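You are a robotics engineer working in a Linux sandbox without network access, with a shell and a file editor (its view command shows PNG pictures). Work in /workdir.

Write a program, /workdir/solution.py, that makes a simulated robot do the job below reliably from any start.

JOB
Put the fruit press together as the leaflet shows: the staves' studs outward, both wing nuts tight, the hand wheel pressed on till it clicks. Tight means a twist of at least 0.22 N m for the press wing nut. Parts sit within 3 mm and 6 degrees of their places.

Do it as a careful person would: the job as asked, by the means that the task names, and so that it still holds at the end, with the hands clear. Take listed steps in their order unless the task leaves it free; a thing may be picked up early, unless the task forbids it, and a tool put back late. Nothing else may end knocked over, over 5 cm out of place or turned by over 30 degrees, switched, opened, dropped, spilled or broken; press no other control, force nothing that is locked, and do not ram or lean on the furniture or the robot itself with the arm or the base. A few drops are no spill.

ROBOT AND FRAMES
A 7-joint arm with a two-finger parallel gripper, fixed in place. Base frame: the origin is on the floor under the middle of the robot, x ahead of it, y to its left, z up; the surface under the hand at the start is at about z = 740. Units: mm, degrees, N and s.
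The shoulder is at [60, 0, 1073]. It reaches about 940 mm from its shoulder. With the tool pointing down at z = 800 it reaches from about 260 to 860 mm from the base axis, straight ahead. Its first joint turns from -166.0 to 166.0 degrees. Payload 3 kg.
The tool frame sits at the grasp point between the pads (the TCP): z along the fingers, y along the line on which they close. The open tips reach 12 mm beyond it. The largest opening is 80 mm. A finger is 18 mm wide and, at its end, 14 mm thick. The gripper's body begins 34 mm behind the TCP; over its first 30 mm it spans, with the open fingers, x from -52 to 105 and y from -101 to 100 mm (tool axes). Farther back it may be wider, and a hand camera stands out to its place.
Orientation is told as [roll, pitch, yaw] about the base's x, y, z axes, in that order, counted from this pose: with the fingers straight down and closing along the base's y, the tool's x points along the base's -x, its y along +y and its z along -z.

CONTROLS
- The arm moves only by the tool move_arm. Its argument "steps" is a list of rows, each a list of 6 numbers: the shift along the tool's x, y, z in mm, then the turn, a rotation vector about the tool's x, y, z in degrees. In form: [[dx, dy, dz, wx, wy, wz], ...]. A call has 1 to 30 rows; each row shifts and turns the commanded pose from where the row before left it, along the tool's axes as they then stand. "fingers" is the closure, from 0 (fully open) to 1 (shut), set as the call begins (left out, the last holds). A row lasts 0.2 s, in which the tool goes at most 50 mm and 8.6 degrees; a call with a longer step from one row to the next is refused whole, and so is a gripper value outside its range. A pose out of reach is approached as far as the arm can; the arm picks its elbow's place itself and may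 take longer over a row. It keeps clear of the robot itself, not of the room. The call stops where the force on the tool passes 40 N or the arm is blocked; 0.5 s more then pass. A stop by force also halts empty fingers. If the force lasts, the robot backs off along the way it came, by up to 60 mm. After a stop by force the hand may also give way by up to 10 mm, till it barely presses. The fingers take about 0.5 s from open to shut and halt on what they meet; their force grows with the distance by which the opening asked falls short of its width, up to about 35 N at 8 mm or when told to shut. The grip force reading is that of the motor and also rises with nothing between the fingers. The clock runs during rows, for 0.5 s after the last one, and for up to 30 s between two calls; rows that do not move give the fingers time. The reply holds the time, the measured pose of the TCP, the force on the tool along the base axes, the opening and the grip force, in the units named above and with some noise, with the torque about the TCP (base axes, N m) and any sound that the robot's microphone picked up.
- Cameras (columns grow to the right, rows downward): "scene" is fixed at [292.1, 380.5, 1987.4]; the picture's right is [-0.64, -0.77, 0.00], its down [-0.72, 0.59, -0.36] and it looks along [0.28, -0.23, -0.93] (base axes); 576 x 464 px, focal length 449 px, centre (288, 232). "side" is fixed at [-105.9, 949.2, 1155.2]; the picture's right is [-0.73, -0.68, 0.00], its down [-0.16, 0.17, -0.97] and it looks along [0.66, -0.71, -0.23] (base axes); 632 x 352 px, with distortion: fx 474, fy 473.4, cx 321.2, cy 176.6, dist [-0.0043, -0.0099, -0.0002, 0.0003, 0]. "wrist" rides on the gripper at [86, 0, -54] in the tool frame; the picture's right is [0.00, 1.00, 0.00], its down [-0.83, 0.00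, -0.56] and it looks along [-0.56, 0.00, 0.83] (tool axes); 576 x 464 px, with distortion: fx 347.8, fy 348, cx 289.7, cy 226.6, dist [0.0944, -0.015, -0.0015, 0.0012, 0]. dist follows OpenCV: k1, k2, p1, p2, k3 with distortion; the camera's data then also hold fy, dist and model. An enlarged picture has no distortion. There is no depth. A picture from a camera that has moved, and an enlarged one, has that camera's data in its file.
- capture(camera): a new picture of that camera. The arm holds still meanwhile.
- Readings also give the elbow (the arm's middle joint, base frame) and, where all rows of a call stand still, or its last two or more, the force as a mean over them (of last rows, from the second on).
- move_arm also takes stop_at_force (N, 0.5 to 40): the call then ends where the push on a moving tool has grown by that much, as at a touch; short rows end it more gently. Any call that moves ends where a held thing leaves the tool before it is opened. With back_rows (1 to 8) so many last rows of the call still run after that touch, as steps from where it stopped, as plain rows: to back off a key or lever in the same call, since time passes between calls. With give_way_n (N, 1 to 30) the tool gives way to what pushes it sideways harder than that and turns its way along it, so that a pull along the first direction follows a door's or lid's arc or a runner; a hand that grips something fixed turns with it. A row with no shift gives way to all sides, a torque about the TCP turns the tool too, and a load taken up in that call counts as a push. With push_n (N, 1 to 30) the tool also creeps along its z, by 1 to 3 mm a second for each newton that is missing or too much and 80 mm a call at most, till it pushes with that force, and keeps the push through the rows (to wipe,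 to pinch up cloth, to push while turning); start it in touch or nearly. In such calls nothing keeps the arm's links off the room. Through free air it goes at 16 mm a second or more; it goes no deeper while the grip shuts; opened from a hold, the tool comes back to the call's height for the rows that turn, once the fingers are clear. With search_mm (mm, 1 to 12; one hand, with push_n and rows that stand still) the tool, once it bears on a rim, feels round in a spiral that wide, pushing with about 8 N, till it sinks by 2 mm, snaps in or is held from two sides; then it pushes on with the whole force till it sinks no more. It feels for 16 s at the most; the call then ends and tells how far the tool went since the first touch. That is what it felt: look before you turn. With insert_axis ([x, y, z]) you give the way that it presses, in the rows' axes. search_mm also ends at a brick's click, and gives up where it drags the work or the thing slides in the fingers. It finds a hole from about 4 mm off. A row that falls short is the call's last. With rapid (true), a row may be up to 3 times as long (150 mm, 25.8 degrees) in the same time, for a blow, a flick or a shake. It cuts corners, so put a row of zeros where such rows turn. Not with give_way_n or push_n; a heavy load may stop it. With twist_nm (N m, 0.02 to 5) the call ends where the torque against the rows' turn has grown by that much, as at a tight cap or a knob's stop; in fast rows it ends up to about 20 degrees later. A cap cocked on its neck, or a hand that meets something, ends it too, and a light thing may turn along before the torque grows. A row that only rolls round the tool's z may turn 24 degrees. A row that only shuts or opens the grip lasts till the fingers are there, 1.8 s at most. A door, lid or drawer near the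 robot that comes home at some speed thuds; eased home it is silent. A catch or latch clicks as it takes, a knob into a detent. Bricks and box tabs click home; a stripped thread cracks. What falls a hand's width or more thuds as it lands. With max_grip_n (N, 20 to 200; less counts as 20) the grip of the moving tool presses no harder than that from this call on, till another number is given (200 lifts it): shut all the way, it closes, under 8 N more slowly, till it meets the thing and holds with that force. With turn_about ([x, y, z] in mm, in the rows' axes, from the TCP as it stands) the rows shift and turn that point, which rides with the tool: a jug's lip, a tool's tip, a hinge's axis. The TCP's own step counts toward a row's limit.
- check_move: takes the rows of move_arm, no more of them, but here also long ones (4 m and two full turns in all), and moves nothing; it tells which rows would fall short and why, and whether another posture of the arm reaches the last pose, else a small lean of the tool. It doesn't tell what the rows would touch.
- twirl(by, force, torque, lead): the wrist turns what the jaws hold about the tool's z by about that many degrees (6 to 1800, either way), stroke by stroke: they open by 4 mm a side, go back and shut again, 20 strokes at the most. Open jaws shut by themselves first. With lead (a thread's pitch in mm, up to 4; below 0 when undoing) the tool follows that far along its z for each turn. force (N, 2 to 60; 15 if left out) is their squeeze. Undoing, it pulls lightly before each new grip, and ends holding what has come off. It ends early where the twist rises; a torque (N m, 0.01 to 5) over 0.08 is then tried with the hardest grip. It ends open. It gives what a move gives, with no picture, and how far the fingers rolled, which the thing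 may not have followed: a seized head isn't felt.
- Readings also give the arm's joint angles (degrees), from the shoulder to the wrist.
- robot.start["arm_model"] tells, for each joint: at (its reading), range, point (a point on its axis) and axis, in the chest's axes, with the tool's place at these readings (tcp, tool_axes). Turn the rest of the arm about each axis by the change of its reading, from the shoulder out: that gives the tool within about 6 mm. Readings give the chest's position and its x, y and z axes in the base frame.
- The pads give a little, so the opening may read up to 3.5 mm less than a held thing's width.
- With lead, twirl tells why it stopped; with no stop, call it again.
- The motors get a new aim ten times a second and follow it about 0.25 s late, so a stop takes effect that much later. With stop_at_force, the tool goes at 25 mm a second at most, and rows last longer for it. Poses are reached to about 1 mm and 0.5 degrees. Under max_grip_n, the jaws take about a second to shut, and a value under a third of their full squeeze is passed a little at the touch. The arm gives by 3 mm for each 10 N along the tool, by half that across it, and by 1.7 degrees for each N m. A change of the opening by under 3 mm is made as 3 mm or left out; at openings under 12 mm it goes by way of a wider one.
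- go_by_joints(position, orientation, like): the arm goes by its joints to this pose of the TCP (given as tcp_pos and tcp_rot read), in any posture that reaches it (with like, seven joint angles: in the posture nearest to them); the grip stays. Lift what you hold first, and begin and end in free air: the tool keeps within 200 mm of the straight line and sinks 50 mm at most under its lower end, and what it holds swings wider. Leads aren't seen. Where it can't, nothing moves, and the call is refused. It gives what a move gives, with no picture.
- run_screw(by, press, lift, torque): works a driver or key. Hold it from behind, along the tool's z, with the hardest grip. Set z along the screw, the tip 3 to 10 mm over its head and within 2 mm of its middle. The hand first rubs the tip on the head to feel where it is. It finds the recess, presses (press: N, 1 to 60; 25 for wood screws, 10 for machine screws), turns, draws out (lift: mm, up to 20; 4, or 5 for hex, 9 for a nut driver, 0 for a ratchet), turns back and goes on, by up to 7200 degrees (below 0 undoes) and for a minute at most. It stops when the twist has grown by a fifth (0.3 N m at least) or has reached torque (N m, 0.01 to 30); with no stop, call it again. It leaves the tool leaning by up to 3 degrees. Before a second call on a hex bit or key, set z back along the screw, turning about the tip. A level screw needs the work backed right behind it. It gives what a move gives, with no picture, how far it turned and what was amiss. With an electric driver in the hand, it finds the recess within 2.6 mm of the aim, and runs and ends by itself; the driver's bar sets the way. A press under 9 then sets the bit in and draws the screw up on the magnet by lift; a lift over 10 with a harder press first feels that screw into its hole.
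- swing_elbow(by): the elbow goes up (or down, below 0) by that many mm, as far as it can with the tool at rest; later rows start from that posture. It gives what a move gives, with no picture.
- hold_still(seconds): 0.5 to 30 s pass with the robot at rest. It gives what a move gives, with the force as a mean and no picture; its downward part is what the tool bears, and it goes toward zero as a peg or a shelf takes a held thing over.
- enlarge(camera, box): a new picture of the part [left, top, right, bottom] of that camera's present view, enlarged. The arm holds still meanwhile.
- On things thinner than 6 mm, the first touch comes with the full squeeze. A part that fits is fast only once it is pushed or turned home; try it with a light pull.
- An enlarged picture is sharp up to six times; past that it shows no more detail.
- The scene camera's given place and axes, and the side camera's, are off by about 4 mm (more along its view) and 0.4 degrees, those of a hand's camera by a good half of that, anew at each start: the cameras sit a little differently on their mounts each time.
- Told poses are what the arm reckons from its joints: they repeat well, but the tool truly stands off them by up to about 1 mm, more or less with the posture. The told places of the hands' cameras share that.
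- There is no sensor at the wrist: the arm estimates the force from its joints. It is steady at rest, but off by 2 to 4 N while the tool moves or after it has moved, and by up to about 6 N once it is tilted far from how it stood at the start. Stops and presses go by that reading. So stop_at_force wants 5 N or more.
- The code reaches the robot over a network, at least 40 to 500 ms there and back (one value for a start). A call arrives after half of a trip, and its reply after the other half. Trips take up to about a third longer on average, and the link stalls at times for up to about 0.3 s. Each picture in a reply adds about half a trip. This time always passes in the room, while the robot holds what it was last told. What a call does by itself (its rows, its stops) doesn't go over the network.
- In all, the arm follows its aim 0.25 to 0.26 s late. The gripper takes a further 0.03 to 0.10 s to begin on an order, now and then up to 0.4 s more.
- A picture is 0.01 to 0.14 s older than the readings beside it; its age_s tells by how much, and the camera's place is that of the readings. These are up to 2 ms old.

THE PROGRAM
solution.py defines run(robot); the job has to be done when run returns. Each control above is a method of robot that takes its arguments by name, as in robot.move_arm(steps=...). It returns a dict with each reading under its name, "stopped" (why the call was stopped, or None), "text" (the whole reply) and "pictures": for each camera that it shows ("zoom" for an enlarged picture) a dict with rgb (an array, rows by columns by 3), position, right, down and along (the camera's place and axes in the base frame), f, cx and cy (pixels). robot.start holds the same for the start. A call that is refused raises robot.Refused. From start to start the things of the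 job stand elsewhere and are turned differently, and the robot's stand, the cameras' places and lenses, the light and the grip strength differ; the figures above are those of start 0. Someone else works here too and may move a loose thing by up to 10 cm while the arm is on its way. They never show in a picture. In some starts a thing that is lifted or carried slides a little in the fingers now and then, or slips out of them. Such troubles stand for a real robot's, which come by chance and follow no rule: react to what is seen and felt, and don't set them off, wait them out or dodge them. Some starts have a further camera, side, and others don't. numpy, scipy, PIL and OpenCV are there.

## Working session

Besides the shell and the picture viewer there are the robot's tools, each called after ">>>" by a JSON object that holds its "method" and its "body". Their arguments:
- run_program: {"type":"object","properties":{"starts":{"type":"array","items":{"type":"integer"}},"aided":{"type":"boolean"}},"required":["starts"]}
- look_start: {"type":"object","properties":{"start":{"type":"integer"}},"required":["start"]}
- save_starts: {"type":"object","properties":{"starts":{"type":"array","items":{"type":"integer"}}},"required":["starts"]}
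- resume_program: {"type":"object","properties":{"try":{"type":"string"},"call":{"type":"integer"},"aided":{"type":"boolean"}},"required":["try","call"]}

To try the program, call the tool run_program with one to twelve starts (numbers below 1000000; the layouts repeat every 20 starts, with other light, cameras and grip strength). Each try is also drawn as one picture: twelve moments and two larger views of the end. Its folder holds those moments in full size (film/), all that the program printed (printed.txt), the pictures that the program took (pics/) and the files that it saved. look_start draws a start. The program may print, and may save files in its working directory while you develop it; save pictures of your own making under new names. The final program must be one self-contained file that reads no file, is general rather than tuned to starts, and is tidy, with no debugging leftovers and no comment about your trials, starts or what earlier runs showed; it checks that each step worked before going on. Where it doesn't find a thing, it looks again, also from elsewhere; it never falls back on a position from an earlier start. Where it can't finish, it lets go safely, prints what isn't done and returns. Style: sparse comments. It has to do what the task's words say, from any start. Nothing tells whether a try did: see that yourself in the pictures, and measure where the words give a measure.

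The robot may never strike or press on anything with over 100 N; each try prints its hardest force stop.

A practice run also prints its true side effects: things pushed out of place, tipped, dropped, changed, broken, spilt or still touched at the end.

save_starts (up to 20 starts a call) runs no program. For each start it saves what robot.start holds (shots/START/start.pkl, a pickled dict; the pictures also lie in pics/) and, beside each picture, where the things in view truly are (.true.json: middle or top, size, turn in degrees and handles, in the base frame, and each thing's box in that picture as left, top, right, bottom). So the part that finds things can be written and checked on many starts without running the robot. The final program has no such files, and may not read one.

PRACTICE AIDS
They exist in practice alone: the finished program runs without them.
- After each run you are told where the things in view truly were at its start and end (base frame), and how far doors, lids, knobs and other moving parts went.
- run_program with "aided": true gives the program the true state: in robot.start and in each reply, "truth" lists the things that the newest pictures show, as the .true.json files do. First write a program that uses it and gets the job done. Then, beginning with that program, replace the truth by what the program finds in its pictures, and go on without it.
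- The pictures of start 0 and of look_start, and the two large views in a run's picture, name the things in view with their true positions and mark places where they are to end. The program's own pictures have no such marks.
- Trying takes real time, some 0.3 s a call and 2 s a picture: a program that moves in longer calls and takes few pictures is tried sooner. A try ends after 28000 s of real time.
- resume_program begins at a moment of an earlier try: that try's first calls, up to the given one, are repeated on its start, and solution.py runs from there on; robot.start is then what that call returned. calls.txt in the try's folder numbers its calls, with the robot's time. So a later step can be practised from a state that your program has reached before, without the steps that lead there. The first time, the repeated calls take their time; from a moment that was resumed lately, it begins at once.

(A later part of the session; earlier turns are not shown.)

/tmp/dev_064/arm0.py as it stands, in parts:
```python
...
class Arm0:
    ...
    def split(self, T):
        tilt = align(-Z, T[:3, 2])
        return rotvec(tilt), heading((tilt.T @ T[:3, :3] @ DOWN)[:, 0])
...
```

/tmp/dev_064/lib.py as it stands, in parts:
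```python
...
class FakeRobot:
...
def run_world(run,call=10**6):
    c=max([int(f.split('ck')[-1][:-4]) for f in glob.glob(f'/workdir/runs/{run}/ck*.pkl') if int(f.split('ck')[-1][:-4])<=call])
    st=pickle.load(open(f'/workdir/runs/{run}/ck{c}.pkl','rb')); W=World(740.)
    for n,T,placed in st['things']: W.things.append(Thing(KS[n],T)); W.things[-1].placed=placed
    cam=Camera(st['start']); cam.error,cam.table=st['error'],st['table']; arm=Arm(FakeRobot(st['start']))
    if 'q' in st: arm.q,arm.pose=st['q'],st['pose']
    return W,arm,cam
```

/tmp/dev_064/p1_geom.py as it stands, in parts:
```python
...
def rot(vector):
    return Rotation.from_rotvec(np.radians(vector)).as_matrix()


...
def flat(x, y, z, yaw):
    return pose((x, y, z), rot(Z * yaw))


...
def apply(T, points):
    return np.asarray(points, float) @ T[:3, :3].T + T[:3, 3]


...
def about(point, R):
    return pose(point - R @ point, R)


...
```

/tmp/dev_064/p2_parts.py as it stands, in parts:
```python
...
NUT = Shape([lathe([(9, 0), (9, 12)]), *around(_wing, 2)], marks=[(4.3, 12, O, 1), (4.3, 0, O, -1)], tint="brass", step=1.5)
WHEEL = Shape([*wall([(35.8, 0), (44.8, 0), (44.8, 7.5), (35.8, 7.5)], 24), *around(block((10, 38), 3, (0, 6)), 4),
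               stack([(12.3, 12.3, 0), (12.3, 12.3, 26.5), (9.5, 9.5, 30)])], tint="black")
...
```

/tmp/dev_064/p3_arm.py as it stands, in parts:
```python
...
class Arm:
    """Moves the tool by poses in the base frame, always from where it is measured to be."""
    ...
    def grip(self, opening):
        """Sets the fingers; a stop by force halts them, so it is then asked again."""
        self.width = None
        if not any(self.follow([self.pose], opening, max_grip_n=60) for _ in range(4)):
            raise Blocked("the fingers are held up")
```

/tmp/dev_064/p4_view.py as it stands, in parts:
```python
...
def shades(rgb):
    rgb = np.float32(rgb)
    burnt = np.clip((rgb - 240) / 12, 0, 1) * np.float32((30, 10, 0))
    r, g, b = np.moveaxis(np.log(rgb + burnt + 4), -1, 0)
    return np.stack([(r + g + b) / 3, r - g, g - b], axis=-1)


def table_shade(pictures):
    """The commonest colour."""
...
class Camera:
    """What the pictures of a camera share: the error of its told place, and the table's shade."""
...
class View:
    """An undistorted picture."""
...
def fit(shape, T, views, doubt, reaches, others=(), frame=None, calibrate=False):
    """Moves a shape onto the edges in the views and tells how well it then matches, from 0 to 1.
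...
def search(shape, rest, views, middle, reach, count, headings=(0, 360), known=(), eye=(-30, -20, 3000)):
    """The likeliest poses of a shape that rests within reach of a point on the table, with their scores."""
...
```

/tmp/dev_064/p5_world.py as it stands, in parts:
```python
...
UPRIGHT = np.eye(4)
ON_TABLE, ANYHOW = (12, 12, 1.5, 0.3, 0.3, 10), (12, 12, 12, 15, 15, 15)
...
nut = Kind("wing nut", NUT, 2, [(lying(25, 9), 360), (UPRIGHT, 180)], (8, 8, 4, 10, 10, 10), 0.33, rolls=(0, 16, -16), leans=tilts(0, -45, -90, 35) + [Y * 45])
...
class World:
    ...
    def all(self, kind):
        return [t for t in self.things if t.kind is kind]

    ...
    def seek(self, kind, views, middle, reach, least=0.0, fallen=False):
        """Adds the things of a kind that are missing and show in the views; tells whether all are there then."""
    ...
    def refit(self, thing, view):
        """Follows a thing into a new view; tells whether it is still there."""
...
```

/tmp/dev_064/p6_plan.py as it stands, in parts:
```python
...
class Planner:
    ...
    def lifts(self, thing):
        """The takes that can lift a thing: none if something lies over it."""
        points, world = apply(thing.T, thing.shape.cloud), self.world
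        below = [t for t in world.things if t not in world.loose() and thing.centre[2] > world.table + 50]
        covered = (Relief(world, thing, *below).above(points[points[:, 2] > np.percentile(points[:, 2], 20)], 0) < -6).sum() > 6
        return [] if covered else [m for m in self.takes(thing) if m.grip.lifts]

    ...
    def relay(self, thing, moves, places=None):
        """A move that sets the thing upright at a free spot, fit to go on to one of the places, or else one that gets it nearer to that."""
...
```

View /tmp/a.png

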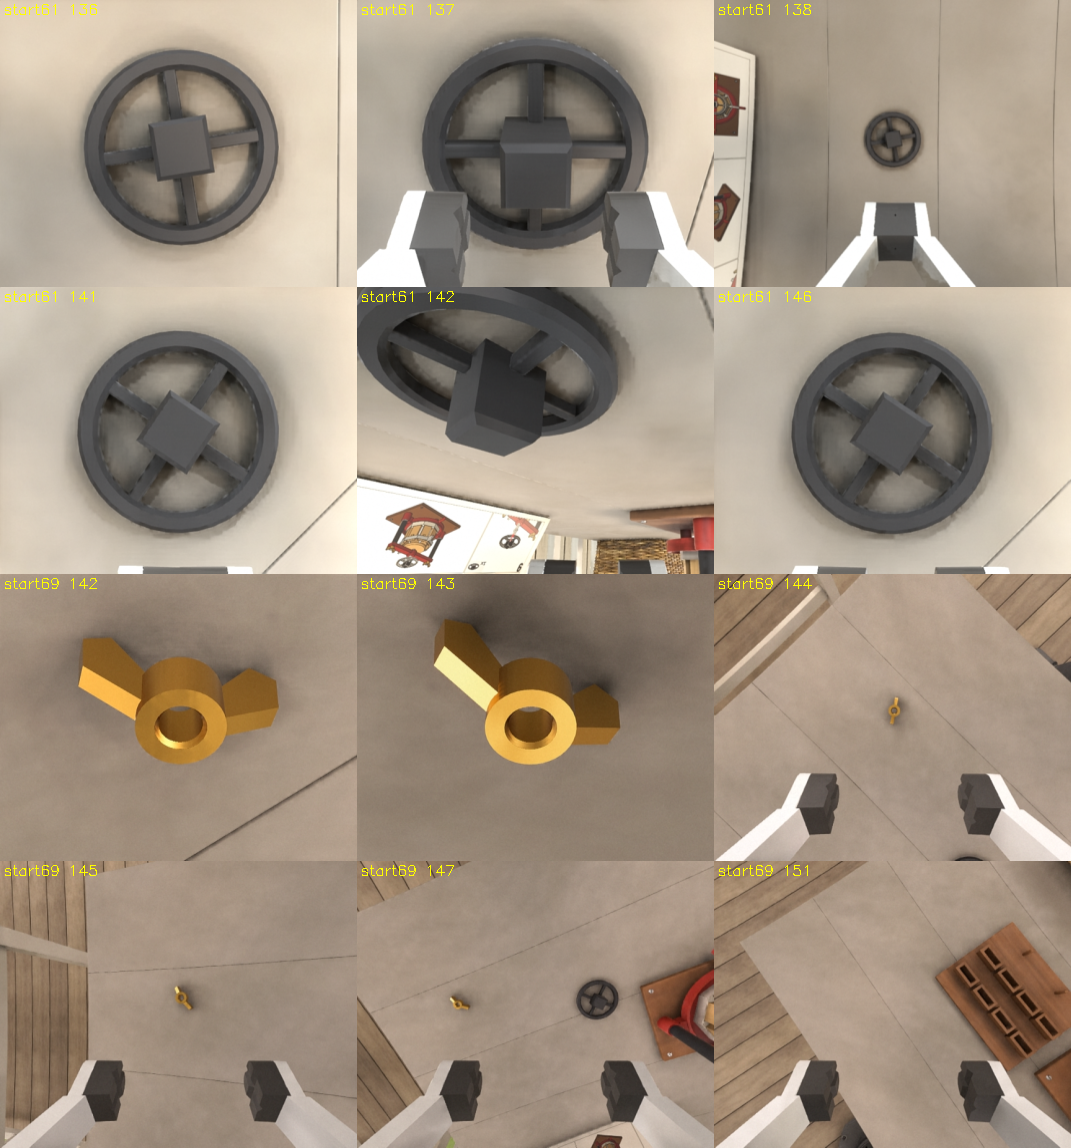

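```bash
cd /workdir; cat > /tmp/common.py <<'EOF'
exec(open('/workdir/dev/lib.py').read())
def load(run,idx):
    fs=sorted([f for f in glob.glob(f'/workdir/runs/{run}/pics/*.json') if 'true' not in f and not os.path.basename(f).startswith('000')],key=lambda f:int(os.path.basename(f).split('_')[0]))
    out={}
    for i in idx:
        p=json.load(open(fs[i-1])); p['rgb']=cv2.imread(fs[i-1][:-5]+'.png')[...,::-1].copy(); out[i]=p
    return out
def setup(run):
    st=pickle.load(open('/workdir/shots/0/start.pkl','rb')); cam=Camera(st); cam.table=table_shade([p['rgb'] for p in load(run,range(1,9)).values()]); return cam,Arm(FakeRobot(st))
EOF
cat > /tmp/t7.py <<'EOF'
exec(open('/tmp/common.py').read())
def say(*a): print('   ',*a)
cam,arm=setup('065_start61'); p=load('065_start61',range(136,152)); V={i:View(cam,24,p[i]) for i in p}
print(cam.table, shades(p[141]['rgb'][150:160,230:240]).mean((0,1))-cam.table, shades(p[138]['rgb'][220:228,282:290]).mean((0,1))-cam.table)
T0=flat(684,-435,740,11); FL=about(Z*15,rot(X*180))
for i in (136,137,141,142,146):
    print(i,[round(float(fit(WHEEL,T0@R,[V[i]],np.array(ANYHOW)*(0.4,0.4,0.25,0.4,0.4,0.4),(9,6,4,2,1),[])[1]),2) for R in (UPRIGHT,FL)])
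for ids in ((138,139),(138,139,140),(143,144,145)):
    vs=[V[i] for i in ids]
    print(ids,[round(float(fit(WHEEL,T0@R,vs,ON_TABLE,(9,6,3,1.5,1),[])[1]),2) for R in (UPRIGHT,FL)],[round(s,2) for s,T in search(WHEEL,UPRIGHT,vs,T0[:3,3],220,2,(0,90))])
W=World(740.); W.ghosts=[apply(T0,WHEEL.centre)]; vs=[V[i] for i in (138,139,140)]
print(W.seek(wheel,vs,T0[:3,3],220,0.5)); print(W.seek(wheel,vs,T0[:3,3],200,0.4,fallen=True))
t=W.all(wheel)[0]; print(W.refit(t,V[141]),t.centre,t.T[:3,2])
EOF
python3 /tmp/t7.py &
cat > /tmp/t8.py <<'EOF'
exec(open('/tmp/common.py').read())
cam,arm=setup('065_start69'); p=load('065_start69',range(141,147)); V={i:View(cam,54,p[i]) for i in p}
FL=about(Z*12.4,rot(X*180))
for i in (141,142,143):
    print('nut',i,[max(round(float(fit(NUT,flat(480,-357,740,y)@R,[V[i]],np.array(nut.doubt)*(0.4,0.4,0.25,0.4,0.4,0.4),(9,6,4,2,1),[])[1]),2) for y in (-145,-155)) for R in (UPRIGHT,FL)])
W,arm,_=run_world('059_start30',800); P=Planner(W,arm); t=[t for t in W.all(nut) if not t.placed][0]
for yaw in (0,45,90,135):
    t.T=flat(480,-157,740,yaw)@FL; out=[]
    for k in range(3):
        L=P.lifts(t); m=P.relay(t,L); out.append((len(L),m and (m.grip.width,m.tool[:3,2].round(1),m.goal[:3,2].round(1))))
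        if not m or m.goal[2,2]>0.8: break
        t.T=m.goal
    print(yaw,out)
EOF
python3 /tmp/t8.py; wait
```

```text
nut 141 [0.21, 0.7]
nut 142 [0.2, 0.69]
nut 143 [0.18, 0.42]
0 [(0, None)]
45 [(0, None)]
90 [(0, None)]
135 [(0, None)]
[5.08 0.08 0.12] [-0.2  -0.04 -0.04] [-0.73 -0.03 -0.08]
136 [0.64, 0.33]
137 [0.66, 0.33]
141 [0.62, 0.36]
142 [0.58, 0.1]
146 [0.62, 0.36]
(138, 139) [0.53, 0.33] [0.92, 0.15]
(138, 139, 140) [0.54, 0.34] [0.84, 0.14]
(143, 144, 145) [0.56, 0.32] [0.77, 0.18]
False
    FOUND hand wheel 0.53 True [ 683.42 -436.47  733.88] [ 0.02 -0.01 -1.  ]
True
    refit hand wheel 0.61 [0.8  0.52 1.73] 0.9052053471477126
True [ 684.22 -436.07  755.31] [ 0.01 -0.03 -1.  ]
```

```bash
cd /workdir; wc -l dev/p*.py; cat dev/p5_world.py
```

```text
    93 dev/p1_geom.py
    55 dev/p2_parts.py
   134 dev/p2_shape.py
   170 dev/p3_arm.py
   253 dev/p4_view.py
   220 dev/p5_world.py
   438 dev/p6_plan.py
   623 dev/p7_job.py
     6 dev/pp.py
    11 dev/pp2.py
  2003 total
# ---------------------------------------------------------------- what stands where

UPRIGHT = np.eye(4)
ON_TABLE, ANYHOW = (12, 12, 1.5, 0.3, 0.3, 10), (12, 12, 12, 15, 15, 15)
LEVELS = (0, 12, 26, 38, 50, 62, 78, 142, 193)  # on which a dropped part may come to lie


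def lying(length, height, roll=0):
    return pose((0, length / 2, height)) @ turn(X * 90) @ turn(Z * roll)


class Kind:
    """rests lists the poses in which it may be found, each with the turn after which it looks the same.

    least and near are the matches that count as a find from afar and from close by; rolls are turns in which it may come to rest,
    and leans those of its first rest after a fall."""

    def __init__(self, name, shape, count, rests, doubt=ON_TABLE, least=0.4, near=0.3, rolls=(0,), leans=()):
        self.name, self.shape, self.count, self.rests, self.rolls = name, shape, count, rests, [turn(Z * roll) for roll in rolls]
        self.doubt, self.least, self.near = doubt, least, near
        fallen = [about(apply(rests[0][0], shape.centre), rot(lean)) @ rests[0][0] for lean in leans]
        self.perches = [(moved(T, Z * (level - apply(T, shape.hull.corners)[:, 2].min())), 360) for T in fallen for level in LEVELS]


def tilts(*angles):
    return [X * angle for angle in angles]


press = Kind("press", PRESS, 1, [(UPRIGHT, 360)])
leaflet = Kind("leaflet", LEAFLET, 1, [])
basket = Kind("basket", BASKET, 1, [])
rack = Kind("rack", RACK, 1, [(UPRIGHT, 360)], least=0.33)
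sleeve = Kind("sleeve", SLEEVE, 2, [(lying(125, 11), 180), (pose(Z * 4), 1)], (12, 12, 6, 4, 4, 10), 0.33, leans=tilts(0, 18, 36, 54, 72))
yoke = Kind("yoke", YOKE, 1, [(UPRIGHT, 180)], leans=tilts(0, 25, 70, 110) + [Y * 20])
ring = Kind("ring", RING, 1, [(UPRIGHT, 45)], least=0.45, leans=tilts(0, 18, 36, 55))
hoop = Kind("hoop", HOOP, 1, [(UPRIGHT, 180)], leans=tilts(0, 18, 36, 55) + [Y * 18, Y * 36])
wheel = Kind("hand wheel", WHEEL, 1, [(UPRIGHT, 90)], least=0.33, leans=tilts(0, 25, 50, 147, 180))
stave = Kind("stave", STAVE, 8, [(lying(100, z), 180) for z in (6, 20, 31)] + [(lying(100, 18, 90), 180), (pose(Z * 3), 180)], ANYHOW, 0.33, 0.42,
             leans=tilts(0, 18, 36, 54, 72, -90) + [Y * 50, Y * 90])
nut = Kind("wing nut", NUT, 2, [(lying(25, 9), 360), (UPRIGHT, 180)], (8, 8, 4, 10, 10, 10), 0.33, rolls=(0, 16, -16), leans=tilts(0, -45, -90, 35) + [Y * 45])
LOOSE = [sleeve, yoke, ring, hoop, wheel, stave, nut]


class Thing:
    def __init__(self, kind, T):
        self.kind, self.shape, self.T = kind, kind.shape, T
        self.placed = self.known = False
        self.doubt, self.views, self.failed, self.trail = kind.doubt, [], [], []

    @property
    def centre(self):
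        return apply(self.T, self.shape.centre)

    @property
    def rest(self):
        """The pose to grip it by: a nut that has rolled onto one wing is taken as if it lay level, but lower down."""
        if self.kind is not nut or abs(self.T[2, 2]) > 0.5:
            return self.T
        roll = np.degrees(np.arctan(self.T[2, 0] / self.T[2, 1]))
        return moved(self.T @ turn(Z * -roll), Z * -min(1.8, abs(roll) / 8))


def stud_sign(T, views, others):
    """Up to 1 if brass shows where a stave's stud should be, down to -1 if it doesn't, and 0 if that place is hidden."""
    points, brass = apply(T, block((-3, 0, 3), (7, 8.2), (71.5, 74, 76))), []
    for view in views:
        shown = view.shows(points) & ~STAVE.hides(T, points, view.eye, STAVE.tinted)
        for shape, place in others:
            shown &= ~shape.hides(place, points, view.eye)
        u, v = view.project(points[shown])[0].round().astype(int).T
        brass += list(view.camera.tinted(view.rgb[v, u], "brass"))
    return np.clip(3 * np.sum(brass) - len(brass), -len(brass), len(brass)) / max(len(brass), 14)


class World:
    def __init__(self, table):
        self.table = table
        self.things, self.ghosts, self.poor_eyes = [], [], []

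    def all(self, kind):
        return [t for t in self.things if t.kind is kind]

    def missing(self, kind):
        return kind.count - len(self.all(kind))

    def loose(self):
        return [t for t in self.things if t.kind in LOOSE and not t.placed]

    @contextlib.contextmanager
    def supposing(self, gone, added=()):
        real = self.things
        self.things = [t for t in real if t not in gone] + list(added)
        try:
            yield
        finally:
            self.things = real

    def around(self, point, reach, *leave):
        return [t for t in self.things if t not in leave and norm(t.centre - point) < reach + t.shape.radius]

    def screens(self, point, *leave):
        return [(t.shape, t.T) for t in self.around(point, 220, *leave) if t.kind not in (leaflet, basket)]

    def taken(self, shape, T):
        """Whether a pose sinks into the table or into something already known."""
        points = apply(T, shape.sparse)
        shared = points[:, 2] < self.table - 5
        for other in self.around(apply(T, shape.centre), shape.radius):
            local = apply(inv(other.T), points)
            shared |= within(other.shape.solids, local, -1.5)
            if other.kind is leaflet:
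                shared |= (local[:, 0] > 0) & (np.abs(local[:, 1]) < 205)
        return shared.mean() > 0.33

    def wedged(self, thing):
        """Whether a stave stands crosswise in the gap between two pockets of the rack, which would come up with it."""
        for holder in self.all(rack) if thing.kind is stave else ():
            T = inv(holder.T) @ thing.T
            x, y, z = min(apply(T, [Z * 0, Z * 100]), key=lambda end: end[2]) - X * AISLE
            if abs(T[0, 0]) > 0.95 and abs(T[2, 2]) > 0.97 and abs(x) < 55 and abs(y) < 100 and z < POCKET_TOP - 6:
                return abs(x) > 4 or abs(T[2, 0]) > 0.07
        return False

    def seek(self, kind, views, middle, reach, least=0.0, fallen=False):
        """Adds the things of a kind that are missing and show in the views; tells whether all are there then."""
        middle, shape, least = np.array([*middle[:2], self.table]), kind.shape, max(least, kind.least)
        rests, doubt = (kind.rests + kind.perches, ANYHOW) if fallen else (kind.rests, kind.doubt)
        while wanted := self.missing(kind):
            known = [apply(t.T, (s.corners - s.centre) * (1.12 if t.kind is basket else 1) + s.centre)
                     for t in self.things if t.kind in (kind, basket, leaflet, yoke) for s in t.shape.solids]
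            guesses = [g for rest, period in rests for g in search(shape, rest, views, middle, reach, 2 * wanted + 3, (0, period), known)]
            guesses = [T for score, T in sorted(guesses, key=lambda g: -g[0]) if score > (0.15 if fallen else 0.25) and not self.taken(shape, T)]
            found = []
            for T in guesses[:6 * wanted + (40 if fallen else 6)]:
                centre = apply(T, shape.centre)
                if not any(q > 0.55 and norm(apply(F, shape.centre) - centre) < 15 for q, F in found):
                    T, quality = fit(shape, T, views, doubt, (9, 6, 3, 1.5, 1), self.screens(centre))
                    found.append((quality - sum(0.06 for ghost in self.ghosts if norm(ghost - apply(T, shape.centre)) < 12), T))
            found = [f for f in found if not self.taken(shape, f[1])]
            for quality, T in sorted(found, key=lambda f: -f[0]):
                if quality > max(least, 0.75 * max(q for q, _ in found)) and self.missing(kind) and not self.taken(shape, T):
                    self.things.append(Thing(kind, T))
                    self.things[-1].doubt = doubt
                    self.things[-1].q = quality #dev
                    if self.ghosts: say("FOUND", kind.name, "%.2f" % quality, fallen, self.things[-1].centre, T[:3, 2]); check(self.things[-1]) #dev
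            if self.missing(kind) == wanted:
                return False
        return True

    def refit(self, thing, view):
        """Follows a thing into a new view; tells whether it is still there."""
        self.follow_rack([view])
        shape, others = thing.shape, self.screens(thing.centre, thing)
        doubt = np.array(thing.doubt) * (0.4, 0.4, 0.25, 0.4, 0.4, 0.4)
        rolls = thing.kind.rolls + [about(Z * shape.centre[2], rot(X * 180))] * (thing.kind in (stave, wheel) and not thing.known)
        T, quality = max((fit(shape, thing.T @ roll, [view], doubt, (9, 6, 4, 2, 1), others) for roll in rolls), key=lambda f: f[1])
        say("refit", thing.kind.name, "%.2f" % quality, apply(T, shape.centre) - thing.centre, gap(T, thing.T)[1]) #dev
        if quality < thing.kind.near:
            self.poor_eyes.append(view.eye)
            return False
        thing.views = thing.views[-2:] * bool(norm(apply(T, shape.centre) - thing.centre) < 5) + [view]
        thing.T = fit(shape, T, thing.views, doubt, (1.5, 0.8), others)[0]
        if thing.kind is stave:
            self.orient(thing, others)
        if thing.kind is sleeve and thing.T[2, 2] < -0.05:
            thing.T = thing.T @ about(SLEEVE.centre, rot(X * 180))
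        thing.known = True
        self.settle(thing, view.eye)
        return True

    def follow_rack(self, views):
        """Notes if the rack has moved, together with whatever is on it; a long way is only told from several views."""
        for holder in self.all(rack):
            others, T, facing = self.screens(holder.centre, holder), holder.T, heading(holder.T[:, 0])
            stays = fit(RACK, T, views, (1, 1, 1, 0.05, 0.05, 0.3), (2, 1), others)[1]
            if stays > 0.5:
                continue
            if len(views) > 1:
                T = search(RACK, UPRIGHT, views, T[:3, 3], 130, 1, (facing - 25, facing + 25))[0][1]
            T, quality = fit(RACK, T, views, (6, 6, 0.1, 0.05, 0.05, 2), (12, 9, 6, 3, 1.5, 1), others)
            if quality: say("rack", len(views), "%.2f %.2f" % (stays, quality), apply(T, RACK.centre) - holder.centre, gap(T, holder.T)[1]) #dev
            if quality > max(0.4, stays + 0.15):
                riders = [t for t in self.loose() if t.centre[2] > self.table + 11 and (np.abs(apply(inv(holder.T), t.centre) - RACK.centre)[:2] < (90, 110)).all()]
                shift = T @ inv(holder.T)
                for thing in [holder] + [t for t in riders if not t.known or t.kind is sleeve]:
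                    thing.T = shift @ thing.T

    def settle(self, thing, eye):
        """Moves a thing along the line of sight onto the table if it all but touches it, and out of the press and the rack."""
        ray, cloud = (eye - thing.centre) / (eye - thing.centre)[2], apply(thing.T, thing.shape.cloud)
        height, supports = cloud[:, 2].min() - self.table, self.all(press) + self.all(rack) * (thing.kind is not sleeve)
        for lift in np.arange(10.0) - height * (height < 3):
            if not any(within(t.shape.solids, apply(inv(t.T), cloud + ray * lift), 1.2).any() for t in supports if t is not thing):
                break
        else:
            lift = -height * (height < 3)
        thing.T = moved(thing.T, ray * lift)

    def orient(self, thing, others):
        """Tells a stave's top by its bevel, and its front by the stud."""
        trials = []
        for flip, bonus in (((0, 0, 0), 0.05 * thing.known), (X * 180, 0), (Y * 180, 0), (Z * 180, 0)):
            T, quality = fit(STAVE, thing.T @ about(Z * 50, rot(flip)), thing.views, ANYHOW, (2, 1, 0.6), others)
            sunk = max(0, self.table - 1 - apply(T, STAVE.hull.corners)[:, 2].min())
            trials.append((quality + bonus + 0.35 * stud_sign(T, thing.views, others) - 0.03 * sunk - 0.08 * (T[2, 2] < -0.95), T))
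        thing.T = max(trials, key=lambda t: t[0])[1]
        say('orient', np.array([t[0] for t in trials]) * 100, stud_sign(thing.T, thing.views, others)) #dev

    def seek_backdrop(self, kind, views):
        """The leaflet and the basket face the same way as the press."""
        base = self.all(press)[0].T
        facing = heading(base[:, 0])
        guesses = search(kind.shape, UPRIGHT, views, base[:3, 3], 700, 20, (facing - 12, facing + 14), eye=(-400, 0, 500))
        for score, T in guesses:
            if score > 0.2 and apply(inv(base), T[:3, 3])[0] > 120 and not self.taken(kind.shape, T):
                self.things.append(Thing(kind, T))
                self.things[-1].q = score #dev
                return
```

```bash
cd /workdir; cat dev/p2_parts.py; cat /tmp/t7.py /tmp/t8.py /tmp/common.py
```

```text
# ---------------------------------------------------------------- the parts (origin under the middle, z up)

POSTS = [(0, -112), (0, 112)]
POST_TOP, SLOT_RADIUS = 208.3, 57.2
RING_SEAT, STAVE_SEAT, HOOP_SEAT, SLEEVE_SEAT, YOKE_SEAT, NUT_SEAT, WHEEL_SEAT = 40.0, 44.0, 121.5, 52.4, 150.7, 192.7, 231.5
BENCH = (-350, 100), (-580, 580)  # well within the table top, from the press that is screwed to it
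O = (0, 0)

PRESS = Shape(
    [lathe([(88, 32), (88, 38.5)], 32), *wall([(82.8, 38), (87.8, 38), (87.8, 49.4), (82.8, 49.4)], 32),
     *[lathe([(14.2, 11), (14.2, 50.3)], at=at) for at in POSTS], *around(block(7, (86, 100), (30, 44)), 2),
     block((-121, -85), 4.5, (22, 38))],
    [block(95, 135, (0, 11.3)), lathe([(52.7, 38), (52.7, 44.2), (49.6, 48.9)], 8),
     *[lathe([(4, 50), (4, POST_TOP - 1), (3, POST_TOP)], 16, at) for at in POSTS]],
    [(5, 12.3, (x, y), 1) for x in (-80.5, 80.5) for y in (-121, 121)], "red", 4)

_wedge = np.array([rot(Z * 22.5) @ (a, -w, z) for w, z in ((18.2, 0), (18.2, 20), (19.2, 22)) for a in (52.45, 62)])
RING = Shape(wall([(48.75, 0), (52.45, 0), (52.45, 20), (51.55, 22), (48.75, 22)])
             + wall([(62, 0), (65.6, 0), (65.6, 22), (63, 22), (62, 20)])
             + around(np.vstack([_wedge, _wedge * (1, -1, 1), [(67.1, 0, 0), (67.1, 0, 22)]]), 8))
STAVE = Shape([stack([(16.5, 4.5, 0), (18, 4.5, 1.7), (18, 4.5, 95.3), (15.2, 1.6, 100)])],
              [block(4.8, (4, 9), (70, 77.5))], tint="wood", step=2)
HOOP = Shape(wall([(62.5, 0), (66.3, 0), (66.3, 18), (62.5, 18)]) + around(block((69, 96), 3.8, (0, 18)), 2))
SLEEVE = Shape([lathe([(11, 0), (11, 125)])], marks=[(5, 125, O, 1)], tint="black")
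YOKE = Shape([block(126, 13, (27, 42)), lathe([(16, 20), (16, 48.6)])],
             [lathe([(47, 0), (47, 12)], 32), lathe([(6, 10), (6, 76.5)], 12), lathe([(8.7, 76), (8.7, 80.5)], 16),
              stack([(4.5, 4.5, 80), (4.5, 4.5, 96.5), (3.4, 3.4, 98.6)])],
             [(4.5, 42, (x, 0), 1) for x in (-112, 112)], "red")
_wing = np.array([(x, y, z) for x, z in ((7, 2), (21.5, 11.3), (21.5, 22), (15.8, 24.8), (7, 12.1)) for y in (-2.5, 2.5)])
NUT = Shape([lathe([(9, 0), (9, 12)]), *around(_wing, 2)], marks=[(4.3, 12, O, 1), (4.3, 0, O, -1)], tint="brass", step=1.5)
WHEEL = Shape([*wall([(35.8, 0), (44.8, 0), (44.8, 7.5), (35.8, 7.5)], 24), *around(block((10, 38), 3, (0, 6)), 4),
               stack([(12.3, 12.3, 0), (12.3, 12.3, 26.5), (9.5, 9.5, 30)])], tint="black")

AISLE, POCKET_TOP = -95.0, 28.3  # between the rack's two rows of pockets
_pocket = around(block((6, 11.6), 25.3, (7, POCKET_TOP)), 2) + around(block(11.6, (19.6, 25.3), (7, POCKET_TOP)), 2)
RACK = Shape([block((-173, 25), 119.5, (0, 8)), *[lathe([(4, 7), (4, 33)], 8, (0, y)) for y in (-50, 50)],
              *[p + (AISLE + x, 56.9 * k, 0) for p in _pocket for x in (-30, 30) for k in (-1.5, -0.5, 0.5, 1.5)]], tint="brown", step=5)
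LEAFLET = Shape([np.array([(x, y, z) for x, z in ((0, 0), (160, 263), (165, 260), (5, 0)) for y in (-205, 205)])], tint="paper", step=10)
BASKET = Shape([stack([(102, 152, 0), (120, 170, 138)])], tint="wicker", step=10)


# Balls that cover the wrist and the forearm: back from the wrist, along its axis, share of the way to the flange, radius.
ARM_BALLS = [(0, -3, 0, 54), (0, 38, 0, 55), (0, 80, 0, 54), (0, 0, 0.5, 55), (52, 78, 0, 43), (100, 72, 0, 46),
             (150, 45, 0, 60), (210, 5, 0, 62), (270, 0, 0, 62), (330, 0, 0, 65)]


def hand(opening):
    """The gripper's solids in the tool frame; the fingers come first."""
    g = opening / 2
    finger = np.vstack([block(9, (g, g + 14), (12, -8)), block(10.5, (g, g + 27), (-36,))])
    camera = np.array([(x, y, z) for x, z in ((105, -44), (92, -46), (70, -60), (30, -95), (30, -112), (108, -112)) for y in (-14, 14)])
    return around(finger, 2) + [stack([(19, 102, -34), (19, 102, -64), (30, 104, -100), (32, 104, -132)]), camera,
                                block((-52, 0), 17, (-112, -43)), lathe([(50, -130), (50, -275), (38, -297)], 12), block((0, 90), 26, (-156, -105))]


exec(open('/tmp/common.py').read())
def say(*a): print('   ',*a)
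cam,arm=setup('065_start61'); p=load('065_start61',range(136,152)); V={i:View(cam,24,p[i]) for i in p}
print(cam.table, shades(p[141]['rgb'][150:160,230:240]).mean((0,1))-cam.table, shades(p[138]['rgb'][220:228,282:290]).mean((0,1))-cam.table)
T0=flat(684,-435,740,11); FL=about(Z*15,rot(X*180))
for i in (136,137,141,142,146):
    print(i,[round(float(fit(WHEEL,T0@R,[V[i]],np.array(ANYHOW)*(0.4,0.4,0.25,0.4,0.4,0.4),(9,6,4,2,1),[])[1]),2) for R in (UPRIGHT,FL)])
for ids in ((138,139),(138,139,140),(143,144,145)):
    vs=[V[i] for i in ids]
    print(ids,[round(float(fit(WHEEL,T0@R,vs,ON_TABLE,(9,6,3,1.5,1),[])[1]),2) for R in (UPRIGHT,FL)],[round(s,2) for s,T in search(WHEEL,UPRIGHT,vs,T0[:3,3],220,2,(0,90))])
W=World(740.); W.ghosts=[apply(T0,WHEEL.centre)]; vs=[V[i] for i in (138,139,140)]
print(W.seek(wheel,vs,T0[:3,3],220,0.5)); print(W.seek(wheel,vs,T0[:3,3],200,0.4,fallen=True))
t=W.all(wheel)[0]; print(W.refit(t,V[141]),t.centre,t.T[:3,2])
exec(open('/tmp/common.py').read())
cam,arm=setup('065_start69'); p=load('065_start69',range(141,147)); V={i:View(cam,54,p[i]) for i in p}
FL=about(Z*12.4,rot(X*180))
for i in (141,142,143):
    print('nut',i,[max(round(float(fit(NUT,flat(480,-357,740,y)@R,[V[i]],np.array(nut.doubt)*(0.4,0.4,0.25,0.4,0.4,0.4),(9,6,4,2,1),[])[1]),2) for y in (-145,-155)) for R in (UPRIGHT,FL)])
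W,arm,_=run_world('059_start30',800); P=Planner(W,arm); t=[t for t in W.all(nut) if not t.placed][0]
for yaw in (0,45,90,135):
    t.T=flat(480,-157,740,yaw)@FL; out=[]
    for k in range(3):
        L=P.lifts(t); m=P.relay(t,L); out.append((len(L),m and (m.grip.width,m.tool[:3,2].round(1),m.goal[:3,2].round(1))))
        if not m or m.goal[2,2]>0.8: break
        t.T=m.goal
    print(yaw,out)
exec(open('/workdir/dev/lib.py').read())
def load(run,idx):
    fs=sorted([f for f in glob.glob(f'/workdir/runs/{run}/pics/*.json') if 'true' not in f and not os.path.basename(f).startswith('000')],key=lambda f:int(os.path.basename(f).split('_')[0]))
    out={}
    for i in idx:
        p=json.load(open(fs[i-1])); p['rgb']=cv2.imread(fs[i-1][:-5]+'.png')[...,::-1].copy(); out[i]=p
    return out
def setup(run):
    st=pickle.load(open('/workdir/shots/0/start.pkl','rb')); cam=Camera(st); cam.table=table_shade([p['rgb'] for p in load(run,range(1,9)).values()]); return cam,Arm(FakeRobot(st))
```

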